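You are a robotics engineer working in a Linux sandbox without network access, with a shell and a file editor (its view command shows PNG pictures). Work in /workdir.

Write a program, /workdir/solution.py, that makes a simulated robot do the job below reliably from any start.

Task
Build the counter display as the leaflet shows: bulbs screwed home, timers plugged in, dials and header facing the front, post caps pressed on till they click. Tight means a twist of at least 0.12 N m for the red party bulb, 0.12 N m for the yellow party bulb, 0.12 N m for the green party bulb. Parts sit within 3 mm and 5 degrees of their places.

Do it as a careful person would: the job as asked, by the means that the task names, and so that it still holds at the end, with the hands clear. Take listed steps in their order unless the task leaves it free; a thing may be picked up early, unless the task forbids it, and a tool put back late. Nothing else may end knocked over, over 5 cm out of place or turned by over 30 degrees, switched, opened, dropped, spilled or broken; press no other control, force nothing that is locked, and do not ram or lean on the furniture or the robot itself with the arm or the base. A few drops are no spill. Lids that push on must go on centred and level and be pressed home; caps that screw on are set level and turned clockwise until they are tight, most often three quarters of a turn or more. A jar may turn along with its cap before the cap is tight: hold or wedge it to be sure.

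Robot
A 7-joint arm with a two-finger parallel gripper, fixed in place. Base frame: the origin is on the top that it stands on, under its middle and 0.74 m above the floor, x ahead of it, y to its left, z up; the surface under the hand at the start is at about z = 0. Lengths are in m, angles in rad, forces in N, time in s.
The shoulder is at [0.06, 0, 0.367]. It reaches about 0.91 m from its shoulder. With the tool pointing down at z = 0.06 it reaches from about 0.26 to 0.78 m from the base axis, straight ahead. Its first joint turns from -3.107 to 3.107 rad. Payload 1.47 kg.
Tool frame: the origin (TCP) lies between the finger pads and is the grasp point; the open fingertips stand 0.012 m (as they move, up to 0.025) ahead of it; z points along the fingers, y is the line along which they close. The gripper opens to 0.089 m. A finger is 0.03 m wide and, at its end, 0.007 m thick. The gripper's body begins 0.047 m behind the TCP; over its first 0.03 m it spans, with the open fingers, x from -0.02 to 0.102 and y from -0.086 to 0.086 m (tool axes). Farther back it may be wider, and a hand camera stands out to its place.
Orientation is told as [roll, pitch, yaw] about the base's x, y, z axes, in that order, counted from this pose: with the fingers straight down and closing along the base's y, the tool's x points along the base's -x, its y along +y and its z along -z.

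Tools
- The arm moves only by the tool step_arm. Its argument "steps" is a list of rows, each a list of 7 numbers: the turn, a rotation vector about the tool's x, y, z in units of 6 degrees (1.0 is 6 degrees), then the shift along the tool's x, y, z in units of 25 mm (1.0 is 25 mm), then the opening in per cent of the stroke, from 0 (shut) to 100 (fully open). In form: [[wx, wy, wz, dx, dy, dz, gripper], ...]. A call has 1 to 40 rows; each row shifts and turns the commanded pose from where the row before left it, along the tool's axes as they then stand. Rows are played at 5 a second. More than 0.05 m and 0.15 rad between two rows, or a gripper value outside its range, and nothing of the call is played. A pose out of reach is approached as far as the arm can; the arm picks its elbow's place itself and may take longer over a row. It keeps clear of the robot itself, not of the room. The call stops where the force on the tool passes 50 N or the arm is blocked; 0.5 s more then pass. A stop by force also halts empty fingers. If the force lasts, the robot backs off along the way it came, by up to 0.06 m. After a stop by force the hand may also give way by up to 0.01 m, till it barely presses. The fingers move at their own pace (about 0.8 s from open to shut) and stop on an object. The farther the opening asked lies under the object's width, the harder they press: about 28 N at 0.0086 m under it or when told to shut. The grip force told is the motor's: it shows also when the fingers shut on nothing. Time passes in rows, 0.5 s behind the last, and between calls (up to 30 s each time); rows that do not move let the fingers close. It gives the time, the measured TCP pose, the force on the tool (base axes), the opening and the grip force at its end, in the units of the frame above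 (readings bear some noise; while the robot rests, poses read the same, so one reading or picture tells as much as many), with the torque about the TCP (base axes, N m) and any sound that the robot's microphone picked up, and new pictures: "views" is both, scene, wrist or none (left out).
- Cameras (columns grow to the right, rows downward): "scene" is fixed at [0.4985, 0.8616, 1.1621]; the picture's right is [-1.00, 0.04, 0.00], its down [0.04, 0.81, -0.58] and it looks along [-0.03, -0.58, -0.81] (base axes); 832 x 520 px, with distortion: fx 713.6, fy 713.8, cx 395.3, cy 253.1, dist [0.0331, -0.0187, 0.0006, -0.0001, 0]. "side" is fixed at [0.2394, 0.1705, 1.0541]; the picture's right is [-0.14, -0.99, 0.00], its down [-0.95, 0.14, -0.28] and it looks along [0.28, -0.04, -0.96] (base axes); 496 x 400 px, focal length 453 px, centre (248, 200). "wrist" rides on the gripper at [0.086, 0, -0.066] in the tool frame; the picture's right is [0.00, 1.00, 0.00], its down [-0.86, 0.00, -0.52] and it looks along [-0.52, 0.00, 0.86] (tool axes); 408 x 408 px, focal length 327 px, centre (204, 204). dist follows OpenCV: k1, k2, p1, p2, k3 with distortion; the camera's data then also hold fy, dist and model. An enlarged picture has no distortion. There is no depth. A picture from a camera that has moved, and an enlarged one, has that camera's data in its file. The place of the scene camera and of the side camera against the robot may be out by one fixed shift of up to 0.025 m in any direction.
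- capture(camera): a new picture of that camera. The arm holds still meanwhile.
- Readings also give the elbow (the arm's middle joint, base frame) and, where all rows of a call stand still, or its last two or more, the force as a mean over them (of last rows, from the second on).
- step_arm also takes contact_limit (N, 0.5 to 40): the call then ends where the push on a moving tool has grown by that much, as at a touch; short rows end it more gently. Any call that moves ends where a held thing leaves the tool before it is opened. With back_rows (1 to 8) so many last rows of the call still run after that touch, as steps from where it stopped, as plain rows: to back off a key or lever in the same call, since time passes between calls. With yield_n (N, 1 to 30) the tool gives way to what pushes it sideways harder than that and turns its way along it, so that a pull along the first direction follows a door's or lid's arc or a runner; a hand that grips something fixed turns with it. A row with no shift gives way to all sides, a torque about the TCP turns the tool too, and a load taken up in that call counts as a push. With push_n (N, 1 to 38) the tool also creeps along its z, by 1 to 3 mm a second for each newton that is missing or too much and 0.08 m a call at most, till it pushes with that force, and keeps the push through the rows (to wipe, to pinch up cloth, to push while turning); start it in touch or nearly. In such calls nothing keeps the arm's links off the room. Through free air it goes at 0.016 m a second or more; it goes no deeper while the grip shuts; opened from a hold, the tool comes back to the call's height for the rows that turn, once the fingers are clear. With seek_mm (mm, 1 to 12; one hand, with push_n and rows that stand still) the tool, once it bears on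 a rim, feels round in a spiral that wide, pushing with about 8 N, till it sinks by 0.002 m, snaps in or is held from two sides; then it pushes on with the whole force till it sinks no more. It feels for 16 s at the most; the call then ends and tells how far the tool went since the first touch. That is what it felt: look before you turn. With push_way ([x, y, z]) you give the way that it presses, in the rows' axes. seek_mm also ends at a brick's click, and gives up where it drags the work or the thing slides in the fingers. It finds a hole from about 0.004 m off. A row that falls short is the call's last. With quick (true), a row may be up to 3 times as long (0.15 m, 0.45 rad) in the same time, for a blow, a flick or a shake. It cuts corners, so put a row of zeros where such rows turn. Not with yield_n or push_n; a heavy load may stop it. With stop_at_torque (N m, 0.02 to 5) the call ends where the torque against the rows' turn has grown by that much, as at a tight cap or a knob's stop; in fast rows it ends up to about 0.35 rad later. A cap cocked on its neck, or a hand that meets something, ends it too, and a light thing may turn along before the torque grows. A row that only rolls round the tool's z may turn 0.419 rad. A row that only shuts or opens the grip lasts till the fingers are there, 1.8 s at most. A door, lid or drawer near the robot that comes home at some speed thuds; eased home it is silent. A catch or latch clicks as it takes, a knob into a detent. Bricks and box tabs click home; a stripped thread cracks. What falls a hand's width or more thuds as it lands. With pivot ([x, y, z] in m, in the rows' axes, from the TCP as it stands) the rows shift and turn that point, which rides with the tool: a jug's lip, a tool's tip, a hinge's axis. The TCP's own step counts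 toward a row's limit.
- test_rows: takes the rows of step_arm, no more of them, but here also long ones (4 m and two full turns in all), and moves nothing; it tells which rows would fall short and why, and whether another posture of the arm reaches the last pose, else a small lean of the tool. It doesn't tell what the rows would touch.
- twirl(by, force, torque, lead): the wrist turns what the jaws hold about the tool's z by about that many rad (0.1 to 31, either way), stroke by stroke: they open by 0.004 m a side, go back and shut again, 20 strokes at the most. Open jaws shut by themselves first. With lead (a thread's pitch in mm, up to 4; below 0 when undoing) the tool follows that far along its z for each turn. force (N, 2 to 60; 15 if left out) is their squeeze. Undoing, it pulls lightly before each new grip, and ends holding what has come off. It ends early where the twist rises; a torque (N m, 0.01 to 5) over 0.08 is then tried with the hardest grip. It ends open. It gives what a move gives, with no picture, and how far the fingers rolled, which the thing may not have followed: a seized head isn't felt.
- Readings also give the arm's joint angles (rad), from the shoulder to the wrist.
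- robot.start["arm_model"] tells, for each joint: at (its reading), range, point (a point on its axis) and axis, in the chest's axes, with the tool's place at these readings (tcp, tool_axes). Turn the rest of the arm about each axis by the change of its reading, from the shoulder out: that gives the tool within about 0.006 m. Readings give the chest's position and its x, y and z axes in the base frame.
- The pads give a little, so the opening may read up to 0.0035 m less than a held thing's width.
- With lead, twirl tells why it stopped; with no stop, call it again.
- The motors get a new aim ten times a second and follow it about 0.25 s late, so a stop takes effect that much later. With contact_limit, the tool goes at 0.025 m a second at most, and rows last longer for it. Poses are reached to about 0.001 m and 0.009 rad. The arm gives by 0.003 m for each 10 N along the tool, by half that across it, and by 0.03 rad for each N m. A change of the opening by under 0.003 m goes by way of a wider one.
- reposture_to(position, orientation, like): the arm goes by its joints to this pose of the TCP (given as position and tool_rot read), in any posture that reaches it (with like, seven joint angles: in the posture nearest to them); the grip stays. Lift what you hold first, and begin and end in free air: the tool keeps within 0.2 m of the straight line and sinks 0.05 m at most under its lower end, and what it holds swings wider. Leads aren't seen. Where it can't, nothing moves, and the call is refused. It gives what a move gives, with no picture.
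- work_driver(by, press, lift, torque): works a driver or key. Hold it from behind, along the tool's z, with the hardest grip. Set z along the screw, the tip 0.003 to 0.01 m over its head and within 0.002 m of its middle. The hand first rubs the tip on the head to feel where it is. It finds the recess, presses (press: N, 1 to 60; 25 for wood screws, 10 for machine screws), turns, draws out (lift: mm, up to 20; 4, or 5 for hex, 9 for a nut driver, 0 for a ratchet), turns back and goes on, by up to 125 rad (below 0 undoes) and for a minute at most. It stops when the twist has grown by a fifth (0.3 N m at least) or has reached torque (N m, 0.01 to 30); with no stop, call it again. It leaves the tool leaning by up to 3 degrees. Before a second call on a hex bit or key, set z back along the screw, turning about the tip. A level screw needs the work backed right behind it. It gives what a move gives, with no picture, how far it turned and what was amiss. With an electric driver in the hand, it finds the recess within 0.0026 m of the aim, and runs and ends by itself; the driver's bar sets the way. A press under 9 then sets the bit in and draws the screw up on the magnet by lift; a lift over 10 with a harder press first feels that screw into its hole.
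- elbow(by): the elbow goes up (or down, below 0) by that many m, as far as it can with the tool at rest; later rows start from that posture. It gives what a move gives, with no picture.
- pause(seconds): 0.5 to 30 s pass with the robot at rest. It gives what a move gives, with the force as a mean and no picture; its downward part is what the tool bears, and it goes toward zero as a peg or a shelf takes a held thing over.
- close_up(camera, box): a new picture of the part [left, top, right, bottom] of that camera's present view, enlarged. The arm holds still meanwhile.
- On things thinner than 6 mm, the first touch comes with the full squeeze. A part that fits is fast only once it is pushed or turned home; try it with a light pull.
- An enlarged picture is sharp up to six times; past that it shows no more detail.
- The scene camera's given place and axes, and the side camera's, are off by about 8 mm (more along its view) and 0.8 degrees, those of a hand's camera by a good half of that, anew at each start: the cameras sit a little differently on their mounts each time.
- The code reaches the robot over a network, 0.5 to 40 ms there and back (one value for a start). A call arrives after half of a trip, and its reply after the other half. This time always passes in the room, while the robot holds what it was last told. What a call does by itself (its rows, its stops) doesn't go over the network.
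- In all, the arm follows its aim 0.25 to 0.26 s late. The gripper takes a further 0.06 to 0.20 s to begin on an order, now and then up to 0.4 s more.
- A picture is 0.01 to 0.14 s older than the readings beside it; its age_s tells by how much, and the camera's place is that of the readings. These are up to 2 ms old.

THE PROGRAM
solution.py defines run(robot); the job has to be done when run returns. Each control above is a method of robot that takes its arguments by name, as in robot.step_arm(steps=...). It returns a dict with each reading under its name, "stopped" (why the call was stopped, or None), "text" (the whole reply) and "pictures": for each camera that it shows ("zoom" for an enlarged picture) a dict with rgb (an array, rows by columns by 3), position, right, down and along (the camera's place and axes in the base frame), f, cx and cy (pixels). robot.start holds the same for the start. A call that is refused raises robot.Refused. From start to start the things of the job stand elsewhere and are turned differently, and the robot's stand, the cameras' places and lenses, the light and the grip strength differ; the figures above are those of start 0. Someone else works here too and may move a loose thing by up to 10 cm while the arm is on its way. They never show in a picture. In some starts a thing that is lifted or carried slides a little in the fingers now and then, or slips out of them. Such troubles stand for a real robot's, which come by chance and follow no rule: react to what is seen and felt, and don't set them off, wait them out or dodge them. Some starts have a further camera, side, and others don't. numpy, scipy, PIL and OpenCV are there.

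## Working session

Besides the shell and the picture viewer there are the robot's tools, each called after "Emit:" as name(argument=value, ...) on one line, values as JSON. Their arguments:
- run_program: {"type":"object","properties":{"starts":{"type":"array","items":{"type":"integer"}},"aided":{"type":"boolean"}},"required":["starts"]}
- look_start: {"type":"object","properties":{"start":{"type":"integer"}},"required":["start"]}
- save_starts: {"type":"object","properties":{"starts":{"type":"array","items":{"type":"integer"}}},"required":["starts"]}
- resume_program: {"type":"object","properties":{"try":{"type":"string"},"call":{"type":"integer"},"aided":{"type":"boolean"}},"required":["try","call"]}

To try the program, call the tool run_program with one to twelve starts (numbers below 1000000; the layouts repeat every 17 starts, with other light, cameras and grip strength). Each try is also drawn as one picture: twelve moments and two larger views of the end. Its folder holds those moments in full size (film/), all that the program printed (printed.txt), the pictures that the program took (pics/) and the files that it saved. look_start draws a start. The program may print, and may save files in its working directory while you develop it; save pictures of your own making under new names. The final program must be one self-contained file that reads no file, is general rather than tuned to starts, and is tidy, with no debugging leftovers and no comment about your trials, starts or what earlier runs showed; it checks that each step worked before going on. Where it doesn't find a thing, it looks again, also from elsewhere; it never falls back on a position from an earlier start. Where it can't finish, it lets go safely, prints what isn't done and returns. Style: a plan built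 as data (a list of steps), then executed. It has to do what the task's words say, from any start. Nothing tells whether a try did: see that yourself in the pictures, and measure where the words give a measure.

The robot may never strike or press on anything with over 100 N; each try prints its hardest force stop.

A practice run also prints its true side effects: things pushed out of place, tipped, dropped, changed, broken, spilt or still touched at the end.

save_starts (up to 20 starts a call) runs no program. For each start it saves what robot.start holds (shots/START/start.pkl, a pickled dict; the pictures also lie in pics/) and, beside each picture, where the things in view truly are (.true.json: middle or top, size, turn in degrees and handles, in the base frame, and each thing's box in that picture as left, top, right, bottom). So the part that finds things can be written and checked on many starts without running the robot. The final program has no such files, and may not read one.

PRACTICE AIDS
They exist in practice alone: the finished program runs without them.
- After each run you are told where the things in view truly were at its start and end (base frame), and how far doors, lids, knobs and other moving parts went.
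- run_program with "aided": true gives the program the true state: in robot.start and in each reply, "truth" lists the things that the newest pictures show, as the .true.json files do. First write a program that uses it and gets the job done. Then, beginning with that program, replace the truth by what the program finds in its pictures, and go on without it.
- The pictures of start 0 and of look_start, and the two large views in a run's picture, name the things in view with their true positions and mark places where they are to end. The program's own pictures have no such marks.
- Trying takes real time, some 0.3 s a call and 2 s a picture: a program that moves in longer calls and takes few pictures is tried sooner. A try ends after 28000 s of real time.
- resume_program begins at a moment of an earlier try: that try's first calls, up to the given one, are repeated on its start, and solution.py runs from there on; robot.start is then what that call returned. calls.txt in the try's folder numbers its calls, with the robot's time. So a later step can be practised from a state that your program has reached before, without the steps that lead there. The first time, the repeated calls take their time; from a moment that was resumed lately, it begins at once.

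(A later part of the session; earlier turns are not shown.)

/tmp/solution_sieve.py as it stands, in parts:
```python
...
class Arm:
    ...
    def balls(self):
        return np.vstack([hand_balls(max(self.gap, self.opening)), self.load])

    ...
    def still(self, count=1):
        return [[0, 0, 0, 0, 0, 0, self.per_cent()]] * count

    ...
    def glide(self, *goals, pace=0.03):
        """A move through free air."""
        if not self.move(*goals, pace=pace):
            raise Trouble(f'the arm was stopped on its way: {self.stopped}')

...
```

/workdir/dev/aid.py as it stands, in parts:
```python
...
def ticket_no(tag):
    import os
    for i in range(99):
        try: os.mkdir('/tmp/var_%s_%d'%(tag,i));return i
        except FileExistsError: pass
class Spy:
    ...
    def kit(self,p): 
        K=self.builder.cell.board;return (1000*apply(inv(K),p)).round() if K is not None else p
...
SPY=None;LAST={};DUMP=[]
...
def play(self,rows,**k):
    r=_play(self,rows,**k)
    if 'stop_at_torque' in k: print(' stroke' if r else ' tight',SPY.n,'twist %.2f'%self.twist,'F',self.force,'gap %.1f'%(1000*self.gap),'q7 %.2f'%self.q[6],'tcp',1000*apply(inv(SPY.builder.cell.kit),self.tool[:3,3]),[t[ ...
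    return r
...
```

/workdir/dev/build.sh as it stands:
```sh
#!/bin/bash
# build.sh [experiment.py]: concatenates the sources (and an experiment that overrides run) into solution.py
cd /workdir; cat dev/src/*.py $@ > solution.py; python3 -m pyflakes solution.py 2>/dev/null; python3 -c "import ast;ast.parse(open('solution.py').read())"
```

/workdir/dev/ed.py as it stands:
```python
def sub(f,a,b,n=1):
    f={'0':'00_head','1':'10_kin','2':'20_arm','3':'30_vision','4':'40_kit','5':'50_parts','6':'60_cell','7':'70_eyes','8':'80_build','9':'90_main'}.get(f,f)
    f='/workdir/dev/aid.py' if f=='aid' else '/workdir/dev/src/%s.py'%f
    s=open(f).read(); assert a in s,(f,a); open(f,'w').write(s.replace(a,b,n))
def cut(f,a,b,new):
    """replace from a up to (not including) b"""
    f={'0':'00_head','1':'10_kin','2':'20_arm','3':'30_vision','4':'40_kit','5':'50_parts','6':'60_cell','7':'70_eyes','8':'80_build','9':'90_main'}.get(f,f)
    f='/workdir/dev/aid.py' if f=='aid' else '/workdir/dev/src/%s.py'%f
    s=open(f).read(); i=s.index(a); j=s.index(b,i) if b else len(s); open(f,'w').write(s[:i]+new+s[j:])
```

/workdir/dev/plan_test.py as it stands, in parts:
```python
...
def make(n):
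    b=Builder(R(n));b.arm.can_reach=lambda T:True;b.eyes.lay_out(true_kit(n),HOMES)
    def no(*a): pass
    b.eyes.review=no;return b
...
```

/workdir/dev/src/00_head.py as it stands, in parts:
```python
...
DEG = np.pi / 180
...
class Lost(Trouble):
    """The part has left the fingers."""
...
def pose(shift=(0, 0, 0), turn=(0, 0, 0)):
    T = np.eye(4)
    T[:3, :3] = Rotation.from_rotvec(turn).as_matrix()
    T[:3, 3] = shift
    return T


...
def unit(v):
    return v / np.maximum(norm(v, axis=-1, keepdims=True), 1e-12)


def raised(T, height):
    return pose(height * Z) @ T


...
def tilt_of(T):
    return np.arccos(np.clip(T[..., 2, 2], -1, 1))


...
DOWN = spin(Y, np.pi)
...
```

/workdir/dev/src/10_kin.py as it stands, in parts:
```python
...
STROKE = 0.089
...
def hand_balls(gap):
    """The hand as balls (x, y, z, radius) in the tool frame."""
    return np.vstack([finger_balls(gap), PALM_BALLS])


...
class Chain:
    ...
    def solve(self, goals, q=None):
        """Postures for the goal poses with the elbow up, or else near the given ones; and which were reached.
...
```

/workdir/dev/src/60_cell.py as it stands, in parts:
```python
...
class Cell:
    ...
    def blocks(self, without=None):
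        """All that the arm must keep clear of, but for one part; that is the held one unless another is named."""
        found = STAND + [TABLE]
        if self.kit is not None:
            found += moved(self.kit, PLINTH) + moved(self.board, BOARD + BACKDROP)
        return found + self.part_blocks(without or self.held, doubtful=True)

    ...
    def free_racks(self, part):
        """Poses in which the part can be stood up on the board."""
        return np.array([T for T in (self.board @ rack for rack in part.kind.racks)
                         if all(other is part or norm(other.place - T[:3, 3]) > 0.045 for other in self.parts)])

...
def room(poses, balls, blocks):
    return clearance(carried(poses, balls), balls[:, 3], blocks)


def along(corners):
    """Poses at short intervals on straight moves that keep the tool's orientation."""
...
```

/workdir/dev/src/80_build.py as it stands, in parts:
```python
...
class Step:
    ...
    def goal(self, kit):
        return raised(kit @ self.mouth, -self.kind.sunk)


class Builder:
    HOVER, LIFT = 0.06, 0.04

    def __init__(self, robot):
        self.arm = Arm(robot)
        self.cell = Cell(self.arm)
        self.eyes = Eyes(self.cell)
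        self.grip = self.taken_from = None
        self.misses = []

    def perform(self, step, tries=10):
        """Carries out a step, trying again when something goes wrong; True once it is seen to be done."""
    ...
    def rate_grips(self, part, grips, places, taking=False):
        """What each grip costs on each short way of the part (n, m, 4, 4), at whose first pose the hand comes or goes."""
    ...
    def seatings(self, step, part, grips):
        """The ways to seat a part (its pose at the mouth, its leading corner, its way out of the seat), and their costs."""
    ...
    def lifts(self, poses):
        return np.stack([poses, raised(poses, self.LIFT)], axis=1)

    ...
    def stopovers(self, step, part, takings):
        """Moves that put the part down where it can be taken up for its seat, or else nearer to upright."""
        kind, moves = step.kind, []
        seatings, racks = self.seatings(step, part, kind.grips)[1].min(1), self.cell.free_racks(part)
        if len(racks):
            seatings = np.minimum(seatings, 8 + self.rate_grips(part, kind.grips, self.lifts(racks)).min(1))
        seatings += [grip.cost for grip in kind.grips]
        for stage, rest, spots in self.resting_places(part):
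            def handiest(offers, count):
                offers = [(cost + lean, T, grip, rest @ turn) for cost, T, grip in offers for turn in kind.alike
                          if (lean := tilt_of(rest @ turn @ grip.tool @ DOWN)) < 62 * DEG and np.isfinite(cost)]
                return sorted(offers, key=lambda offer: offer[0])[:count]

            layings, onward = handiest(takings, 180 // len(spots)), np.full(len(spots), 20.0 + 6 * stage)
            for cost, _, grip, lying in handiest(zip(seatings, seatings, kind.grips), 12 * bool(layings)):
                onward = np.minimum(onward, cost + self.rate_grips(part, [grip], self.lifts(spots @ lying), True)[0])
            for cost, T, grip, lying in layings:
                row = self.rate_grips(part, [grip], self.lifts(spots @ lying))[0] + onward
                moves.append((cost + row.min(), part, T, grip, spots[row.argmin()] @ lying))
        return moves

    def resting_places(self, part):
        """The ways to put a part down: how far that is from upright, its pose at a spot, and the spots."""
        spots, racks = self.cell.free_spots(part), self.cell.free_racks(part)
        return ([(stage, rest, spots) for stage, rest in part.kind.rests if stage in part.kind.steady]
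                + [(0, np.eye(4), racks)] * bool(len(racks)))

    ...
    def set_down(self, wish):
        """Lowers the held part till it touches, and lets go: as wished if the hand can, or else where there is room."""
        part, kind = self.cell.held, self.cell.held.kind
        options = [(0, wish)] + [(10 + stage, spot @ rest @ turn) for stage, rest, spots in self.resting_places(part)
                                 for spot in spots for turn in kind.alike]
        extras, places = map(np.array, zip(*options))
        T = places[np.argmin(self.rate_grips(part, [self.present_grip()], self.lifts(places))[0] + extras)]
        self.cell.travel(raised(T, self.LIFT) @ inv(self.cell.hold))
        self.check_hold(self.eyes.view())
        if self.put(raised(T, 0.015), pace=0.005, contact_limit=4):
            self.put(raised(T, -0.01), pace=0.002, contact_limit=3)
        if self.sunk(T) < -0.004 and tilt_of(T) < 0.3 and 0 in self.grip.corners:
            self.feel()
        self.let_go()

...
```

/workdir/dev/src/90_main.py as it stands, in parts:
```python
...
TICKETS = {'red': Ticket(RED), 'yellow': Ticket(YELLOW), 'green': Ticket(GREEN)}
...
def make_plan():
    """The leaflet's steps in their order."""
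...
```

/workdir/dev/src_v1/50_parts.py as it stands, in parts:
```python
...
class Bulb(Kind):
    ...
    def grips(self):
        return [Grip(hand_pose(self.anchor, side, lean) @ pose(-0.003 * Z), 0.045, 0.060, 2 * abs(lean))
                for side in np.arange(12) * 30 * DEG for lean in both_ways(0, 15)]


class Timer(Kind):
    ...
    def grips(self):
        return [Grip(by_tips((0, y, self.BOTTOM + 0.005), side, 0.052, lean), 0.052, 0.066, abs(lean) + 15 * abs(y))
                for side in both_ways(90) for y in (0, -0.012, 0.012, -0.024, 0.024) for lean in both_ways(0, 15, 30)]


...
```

```bash
cd /workdir/dev && export OMP_NUM_THREADS=1 && cat > /tmp/e.py <<'EOF'
from ed import *
sub('8',"    HOVER, LIFT = 0.06, 0.04\n","    HOVER, LIFT = 0.06, 0.04\n    FROM_RACK = 8.0\n")
sub('8',"seatings = np.minimum(seatings, 8 + self.rate_grips(part, kind.grips, self.lifts(racks)).min(1))","seatings = np.minimum(seatings, self.FROM_RACK + self.rate_grips(part, kind.grips, self.lifts(racks)).min(1))")
sub('8',"""        for stage, rest, spots in self.resting_places(part):
            def handiest""","""        for effort, rest, spots in self.resting_places(part):
            def handiest""")
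sub('8',"np.full(len(spots), 20.0 + 6 * stage)","np.full(len(spots), effort)")
sub('8','''"""The ways to put a part down: how far that is from upright, its pose at a spot, and the spots."""''','''"""The ways to put a part down: the most that it costs to go on from there, its pose at a spot, and the spots."""''')
sub('8',"""        return ([(stage, rest, spots) for stage, rest in part.kind.rests if stage in part.kind.steady]
                + [(0, np.eye(4), racks)] * bool(len(racks)))""","""        return ([(20.0 + 6 * stage, rest, spots) for stage, rest in part.kind.rests if stage in part.kind.steady]
                + [(self.FROM_RACK, np.eye(4), racks)] * bool(len(racks)))""")
sub('8',"[(10 + stage, spot @ rest @ turn) for stage, rest, spots in self.resting_places(part)","[(effort, spot @ rest @ turn) for effort, rest, spots in self.resting_places(part)")
EOF
PYTHONPATH=. python /tmp/e.py && cd .. && bash dev/build.sh && cd dev && (timeout 560 python plan_test3.py 1 14 7 0 > /tmp/p1.txt & timeout 560 python plan_test3.py 2 2 3 6 > /tmp/p2.txt; wait; cat /tmp/p1.txt /tmp/p2.txt | cut -c1-330)
```

```text
layout 14
   ; red ticket ; [-275.   78.] ; lean 20 seat 90 w36 d77 STOP [156. 151.] tilt 89 (4s) ; lean 53 seat 37 w50 d50 STOP [-245.  115.] tilt 0 (6s) ; lean 24 seat 24 w3 d5 (2s)
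   ; red ticket ; [-201.  129.] ; lean 0 seat 90 w50 d50 STOP [122. 160.] tilt 89 (5s) ; lean 53 seat 37 w50 d50 STOP [-245.  115.] tilt 0 (6s) ; lean 24 seat 24 w3 d5 (2s)
   ; yellow ticket ; [-199.  207.] ; lean 0 seat 90 w50 d50 STOP [-76. 151.] tilt 89 (6s) ; lean 53 seat 37 w50 d50 STOP [-245.  115.] tilt 0 (6s) ; lean 17 seat 17 w50 d20 (2s)
   ; yellow ticket ; [-248.  150.] ; lean 20 seat 90 w36 d60 STOP [ 24. 151.] tilt 89 (5s) ; lean 60 seat 30 w50 d50 STOP [-245.  115.] tilt 0 (10s) ; lean 17 seat 17 w50 d20 (2s)
   ; green ticket ; [-262.   12.] ; lean 20 seat 90 w36 d69 STOP [ 22. 160.] tilt 89 (7s) ; lean 60 seat 30 w50 d50 STOP [-245.  185.] tilt 0 (10s) ; lean 24 seat 24 w3 d5 (4s)
   ; green ticket ; [-216.   76.] ; lean 20 seat 90 w36 d60 STOP [-44. 151.] tilt 89 (7s) ; lean 60 seat 30 w50 d50 STOP [-245.  115.] tilt 0 (9s) ; lean 17 seat 17 w50 d20 (3s)
   ;  left post ; [-373.  -16.] ; lean 0 seat 90 w16 d39 STOP [-148.  160.] tilt 89 (6s) ; lean 30 seat 60 w16 d15 (1s)
   ;  left post ; [-269.  -54.] ; lean 25 seat 65 w16 d31 (1s)
   ;  right post ; [-292.  199.] ; lean 30 seat 60 w16 d15 (1s)
   ;  right post ; [-371.  213.] ; lean 0 seat 90 w16 d31 STOP [-297.  116.] tilt 89 (7s) ; lean 30 seat 60 w16 d15 (1s)
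layout 7
   ; red ticket ; [-268.  155.] ; lean 0 seat 90 w50 d50 STOP [124. 169.] tilt 89 (8s) ; lean 53 seat 37 w50 d50 STOP [-245.  115.] tilt 0 (13s) ; lean 12 seat 12 w3 d10 (4s)
   ; red ticket ; [-193.  166.] ; lean 0 seat 90 w36 d60 STOP [124. 169.] tilt 89 (6s) ; lean 53 seat 37 w50 d50 STOP [-245.  115.] tilt 0 (15s) ; lean 17 seat 17 w50 d25 (4s)
   ; yellow ticket ; [-215.  219.] ; lean 0 seat 90 w36 d60 STOP [ 22. 160.] tilt 89 (11s) ; lean 60 seat 30 w50 d50 STOP [-245.  185.] tilt 0 (10s) ; lean 12 seat 12 w3 d10 (4s)
   ; yellow ticket ; [-191.  153.] ; lean 15 seat 75 w50 d50 STOP [ 56. 151.] tilt 89 (10s) ; lean 53 seat 37 w50 d50 STOP [-245.  115.] tilt 0 (7s) ; lean 0 seat 0 w3 d10 (4s)
   ; green ticket ; [-200.   95.] ; lean 0 seat 90 w50 d50 STOP [ 22. 160.] tilt 89 (7s) ; lean 60 seat 30 w50 d50 (1s)
   ; green ticket ; [-231.   81.] ; lean 0 seat 90 w50 d50 STOP [ 56. 151.] tilt 89 (7s) ; lean 53 seat 37 w50 d50 (0s)
   ;  left post ; [-322.   71.] ; lean 0 seat 90 w16 d15 STOP [117. 116.] tilt 89 (6s) ; lean 30 seat 60 w16 d15 (1s)
   ;  left post ; [-343.  -21.] ; lean 45 seat 45 w16 d25 (1s)
   ;  right post ; [-363.  193.] ; lean 25 seat 65 w16 d26 (0s)
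   ;  right post ; [-315.  208.] ; lean 25 seat 65 w16 d26 (0s)
layout 0
   ; red ticket ; [-181.  128.] ; lean 60 seat 30 w50 d50 (1s)
   ; red ticket ; [-193.  124.] ; lean 0 seat 90 w50 d50 STOP [ 37. 165.] tilt 89 (6s) ; lean 60 seat 30 w50 d50 (0s)
   ; yellow ticket ; [-309.  186.] ; FAIL ; 5s ; [-316.  215.] ; FAIL ; 6s ; [-316.  215.] ; FAIL ; 6s
   ; yellow ticket ; [-309.  177.] ; FAIL ; 6s ; [-325.  235.] ; lean 20 seat 90 w36 d77 STOP [ 37. 165.] tilt 89 (7s) ; lean 60 seat 30 w50 d50 (1s)
   ; green ticket ; [-270.  -10.] ; lean 20 seat 90 w36 d69 STOP [ 37. 165.] tilt 89 (7s) ; lean 60 seat 30 w50 d50 (1s)
   ; green ticket ; [-269.  -11.] ; lean 20 seat 90 w36 d60 STOP [ 37. 165.] tilt 89 (11s) ; lean 60 seat 30 w50 d50 (1s)
   ;  left post ; [-297.   75.] ; lean 0 seat 90 w16 d15 STOP [105. 183.] tilt 89 (7s) ; lean 45 seat 45 w16 d20 (1s)
   ;  left post ; [-325.  -85.] ; lean 45 seat 45 w16 d10 (1s)
   ;  right post ; [-352.  167.] ; FAIL ; 4s ; [-360.  138.] ; FAIL ; 3s ; [-360.  138.] ; FAIL ; 3s
   ;  right post ; [-278.  158.] ; lean 0 seat 90 w16 d23 STOP [-43.  97.] tilt 89 (5s) ; lean 30 seat 60 w16 d15 (0s)
layout 2
   ; red ticket ; [-198.  158.] ; lean 0 seat 90 w36 d60 STOP [-76. 151.] tilt 89 (5s) ; lean 53 seat 37 w50 d50 STOP [-245.  115.] tilt 0 (7s) ; lean 0 seat 0 w3 d10 (2s)
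   ; red ticket ; [-186.  138.] ; lean 0 seat 90 w50 d50 STOP [-76. 151.] tilt 89 (6s) ; lean 53 seat 37 w50 d50 STOP [-245.  115.] tilt 0 (6s) ; lean 12 seat 12 w3 d10 (2s)
   ; yellow ticket ; [-277.  213.] ; lean 0 seat 90 w36 d60 STOP [-76. 151.] tilt 89 (5s) ; lean 53 seat 37 w50 d50 STOP [-245.  115.] tilt 0 (6s) ; lean 12 seat 12 w3 d10 (2s)
   ; yellow ticket ; [-302.  194.] ; lean 0 seat 90 w50 d50 STOP [-76. 151.] tilt 89 (6s) ; lean 53 seat 37 w50 d50 STOP [-245.  115.] tilt 0 (9s) ; lean 12 seat 12 w3 d10 (2s)
   ; green ticket ; [-190.  121.] ; lean 0 seat 90 w36 d60 STOP [-76. 151.] tilt 89 (6s) ; lean 53 seat 37 w50 d50 STOP [-245.  115.] tilt 0 (9s) ; lean 17 seat 17 w50 d20 (1s)
   ; green ticket ; [-220.   71.] ; lean 30 seat 120 w50 d50 STOP [-76. 151.] tilt 89 (6s) ; lean 53 seat 37 w50 d50 STOP [-245.  115.] tilt 0 (9s) ; lean 17 seat 17 w50 d20 (2s)
   ;  left post ; [-297.  115.] ; lean 25 seat 65 w16 d23 (0s)
   ;  left post ; [-283.   72.] ; lean 0 seat 90 w16 d15 STOP [-137.  116.] tilt 89 (7s) ; lean 30 seat 60 w16 d15 (1s)
   ;  right post ; [-353.  105.] ; FAIL ; 2s ; [-361.  134.] ; FAIL ; 2s ; [-361.  134.] ; FAIL ; 2s
   ;  right post ; [-293.   44.] ; lean 0 seat 90 w16 d31 STOP [-137.  116.] tilt 89 (7s) ; lean 30 seat 60 w16 d15 (1s)
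layout 3
   ; red ticket ; [-248.   81.] ; lean 0 seat 90 w50 d50 STOP [-76. 151.] tilt 89 (8s) ; lean 53 seat 37 w50 d50 (0s)
   ; red ticket ; [-212.  154.] ; lean 0 seat 90 w50 d50 STOP [-76. 151.] tilt 89 (10s) ; lean 53 seat 37 w50 d50 (1s)
   ; yellow ticket ; [-273.  156.] ; lean 45 seat 45 w50 d50 (0s)
   ; yellow ticket ; [-250.  151.] ; lean 0 seat 90 w50 d50 STOP [-76. 151.] tilt 89 (13s) ; lean 53 seat 37 w50 d50 (1s)
   ; green ticket ; [-263.   79.] ; lean 0 seat 90 w50 d50 STOP [-51. 176.] tilt 89 (12s) ; lean 0 seat 90 w50 d50 STOP [-51. 176.] tilt 89 (10s) ; lean 0 seat 90 w50 d50 STOP [-51. 176.] tilt 89 (14s) ; lean 0 seat 90 w50 d50 STOP [-51. 176.] tilt 89 (8s) ; LOOP
   ; green ticket ; [-205.   36.] ; lean 15 seat 105 w50 d50 STOP [-51. 176.] tilt 89 (5s) ; lean 0 seat 90 w50 d50 STOP [-51. 176.] tilt 89 (12s) ; lean 0 seat 90 w50 d50 STOP [-51. 176.] tilt 89 (10s) ; lean 0 seat 90 w50 d50 STOP [-51. 176.] tilt 89 (8s) ; LOOP
   ;  left post ; [-284.  -14.] ; lean 0 seat 90 w16 d15 STOP [-137.  116.] tilt 89 (6s) ; lean 45 seat 45 w16 d20 (1s)
   ;  left post ; [-287.   -2.] ; lean 0 seat 90 w16 d15 STOP [-137.  116.] tilt 89 (6s) ; lean 30 seat 60 w16 d15 (1s)
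   ;  right post ; [-252.  215.] ; lean 0 seat 90 w16 d15 STOP [-137.  116.] tilt 89 (5s) ; lean 30 seat 60 w16 d15 (1s)
   ;  right post ; [-291.  146.] ; lean 30 seat 60 w16 d15 (1s)
layout 6
   ; red ticket ; [-282.  154.] ; lean 53 seat 37 w50 d50 (0s)
   ; red ticket ; [-288.  156.] ; FAIL ; 4s ; [-331.  199.] ; FAIL ; 5s ; [-323.  228.] ; lean 20 seat 90 w36 d60 STOP [117. 165.] tilt 89 (6s) ; lean 60 seat 30 w50 d50 (1s)
   ; yellow ticket ; [-218.  218.] ; lean 0 seat 90 w50 d50 STOP [ 17. 165.] tilt 89 (7s) ; lean 60 seat 30 w50 d50 (0s)
   ; yellow ticket ; [-269.  219.] ; lean 0 seat 90 w50 d50 STOP [ 17. 165.] tilt 89 (10s) ; lean 60 seat 30 w50 d50 (1s)
   ; green ticket ; [-287.   93.] ; lean 0 seat 90 w36 d69 STOP [-117.  155.] tilt 89 (9s) ; lean 53 seat 37 w50 d50 (0s)
   ; green ticket ; [-243.    9.] ; lean 20 seat 90 w36 d69 STOP [ 17. 165.] tilt 89 (9s) ; lean 53 seat 37 w50 d50 (0s)
   ;  left post ; [-358.   37.] ; lean 25 seat 115 w16 d39 STOP [-185.  137.] tilt 89 (5s) ; lean 45 seat 45 w16 d25 (1s)
   ;  left post ; [-299.   87.] ; lean 25 seat 65 w16 d15 (1s)
   ;  right post ; [-344.  229.] ; lean 0 seat 90 w16 d31 STOP [-63.  97.] tilt 89 (5s) ; lean 30 seat 60 w16 d15 (1s)
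   ;  right post ; [-350.  228.] ; lean 0 seat 90 w16 d31 STOP [-15. 183.] tilt 89 (6s) ; lean 30 seat 60 w16 d15 (0s)
```

```bash
cd /workdir/dev && export OMP_NUM_THREADS=1 && cat > t_tmp.py <<'EOF'
from plan_test import *
rng=np.random.default_rng(1)
n=int(sys.argv[1]);b=make(n);plan=make_plan()
for step in plan:
    parts=[p for p in b.cell.parts if p.kind is step.kind and not p.fitted]
    if step.kind is TICKETS['green']:
        p=parts[0];kind=step.kind
        seat=b.seatings(step,p,kind.grips)[1].min(1);racks=b.cell.free_racks(p)
        rk=b.rate_grips(p,kind.grips,b.lifts(racks))
        print('  seat finite',[(i,round(tilt_of(g.tool@DOWN)/DEG),round(1000*g.width)) for i,g in enumerate(kind.grips) if np.isfinite(seat[i]) and tilt_of(g.tool@DOWN)>26*DEG])
        print('  rack finite',[(i,round(tilt_of(g.tool@DOWN)/DEG),round(1000*g.width),rk[i].round(1)) for i,g in enumerate(kind.grips) if np.isfinite(rk[i].min()) and tilt_of(g.tool@DOWN)>26*DEG and g.width>.01])
        for i in (96,97,98,99,100,101,124,125,126,127,128,129):
            g=kind.grips[i]
            for R in racks[:2]:
                T=(R@g.tool)[None];q,ok=b.arm.chain.solve(T)
                print(i,round(tilt_of(g.tool@DOWN)/DEG),ok,(1000*room(T,hand_balls(.059),b.cell.blocks(p))).round(1),q.round(1))
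        break
    p=parts[0];p.pose=step.goal(b.cell.kit);p.fitted=True
EOF
python t_tmp.py 3
```

```text
  seat finite [(1, 32, 3), (2, 32, 3), (18, 32, 3), (19, 32, 3), (20, 32, 3), (22, 32, 3), (23, 32, 3), (39, 32, 3), (40, 32, 3), (41, 32, 3)]
  rack finite []
96 25 [ True] [10.7] [[ 1.4  0.9 -0.2  1.6 -0.5  0.5 -1.5]]
96 25 [ True] [8.] [[0.9 1.4 0.1 0.7 0.3 1.4 0.8]]
97 25 [ True] [10.7] [[ 1.4  0.9 -0.2  1.6 -0.5  0.5 -1.5]]
97 25 [ True] [10.3] [[0.9 1.4 0.1 0.6 0.3 1.4 0.8]]
98 30 [ True] [8.3] [[ 1.4  0.9 -0.3  1.6 -0.6  0.5 -1.4]]
98 30 [False] [8.3] [[0.9 1.6 0.2 0.3 0.1 1.6 0.9]]
99 30 [ True] [8.3] [[ 1.4  0.9 -0.3  1.6 -0.6  0.5 -1.3]]
99 30 [False] [8.3] [[0.8 1.4 0.3 0.7 0.1 1.4 0.9]]
100 37 [ True] [-1.6] [[ 1.5  1.  -0.3  1.6 -0.8  0.5 -1.2]]
100 37 [False] [5.2] [[0.8 1.4 0.3 0.7 0.2 1.5 0.8]]
101 37 [ True] [-2.7] [[ 1.5  1.  -0.3  1.6 -0.8  0.5 -1.2]]
101 37 [False] [5.2] [[0.8 1.4 0.3 0.7 0.2 1.5 0.8]]
124 25 [ True] [8.] [[0.9 1.4 0.1 0.7 0.3 1.4 0.8]]
124 25 [ True] [10.7] [[ 1.4  0.9 -0.2  1.6 -0.5  0.5 -1.5]]
125 25 [ True] [10.3] [[0.9 1.4 0.1 0.6 0.3 1.4 0.8]]
125 25 [ True] [10.7] [[ 1.4  0.9 -0.2  1.6 -0.5  0.5 -1.5]]
126 30 [False] [8.3] [[0.9 1.6 0.2 0.3 0.1 1.6 0.9]]
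126 30 [ True] [8.3] [[ 1.4  0.9 -0.3  1.6 -0.6  0.5 -1.4]]
127 30 [False] [8.3] [[0.8 1.4 0.3 0.7 0.1 1.4 0.9]]
127 30 [ True] [8.3] [[ 1.4  0.9 -0.3  1.6 -0.6  0.5 -1.3]]
128 37 [False] [5.2] [[0.8 1.4 0.3 0.7 0.2 1.5 0.8]]
128 37 [ True] [-1.6] [[ 1.5  1.  -0.3  1.6 -0.8  0.5 -1.2]]
129 37 [False] [5.2] [[0.8 1.4 0.3 0.7 0.2 1.5 0.8]]
129 37 [ True] [-2.7] [[ 1.5  1.  -0.3  1.6 -0.8  0.5 -1.2]]
```

```bash
cd /workdir && cat > dev/exp_drop.py <<'EOF'
VARIANTS=[('ticket',),('post','cap'),('ticket',),('timer','green bulb')]
RNG=np.random.default_rng();PENDING=[]
_take=Builder.take
def take(self,part,grip):
    _take(self,part,grip);arm=self.arm
    if PENDING:
        PENDING.pop();to=unit((self.cell.kit[:3,3]-arm.tool[:3,3])*(1,1,0));up=RNG.uniform(0,.08)
        arm.glide(raised(arm.tool,up))
        goal=pose(to*RNG.uniform(0,.1))@arm.tool
        if room(along([arm.tool,goal]),arm.balls(),self.cell.blocks()).min()>.005: arm.glide(goal)
        print(' DROP',SPY.n,'at',SPY.kit((arm.tool@self.cell.hold)[:3,3]))
        arm.opening=min(STROKE,arm.gap+.012);arm.play(arm.still(3));arm.opening=0;arm.play(arm.still());arm.play(arm.still(2));raise Lost('by hand')
Builder.take=take
_perf=Builder.perform
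def perform(self,step,*a):
    PENDING[:]=[1];return _perf(self,step,*a)
Builder.perform=perform
_run=run
def run(robot):
    global ONLY
    ONLY=VARIANTS[ticket_no(TAG)%len(VARIANTS)];print(ONLY);_run(robot)
TAG='d2'
EOF
bash dev/build.sh dev/aid.py dev/exp_drop.py
```

```text
(no output)
```

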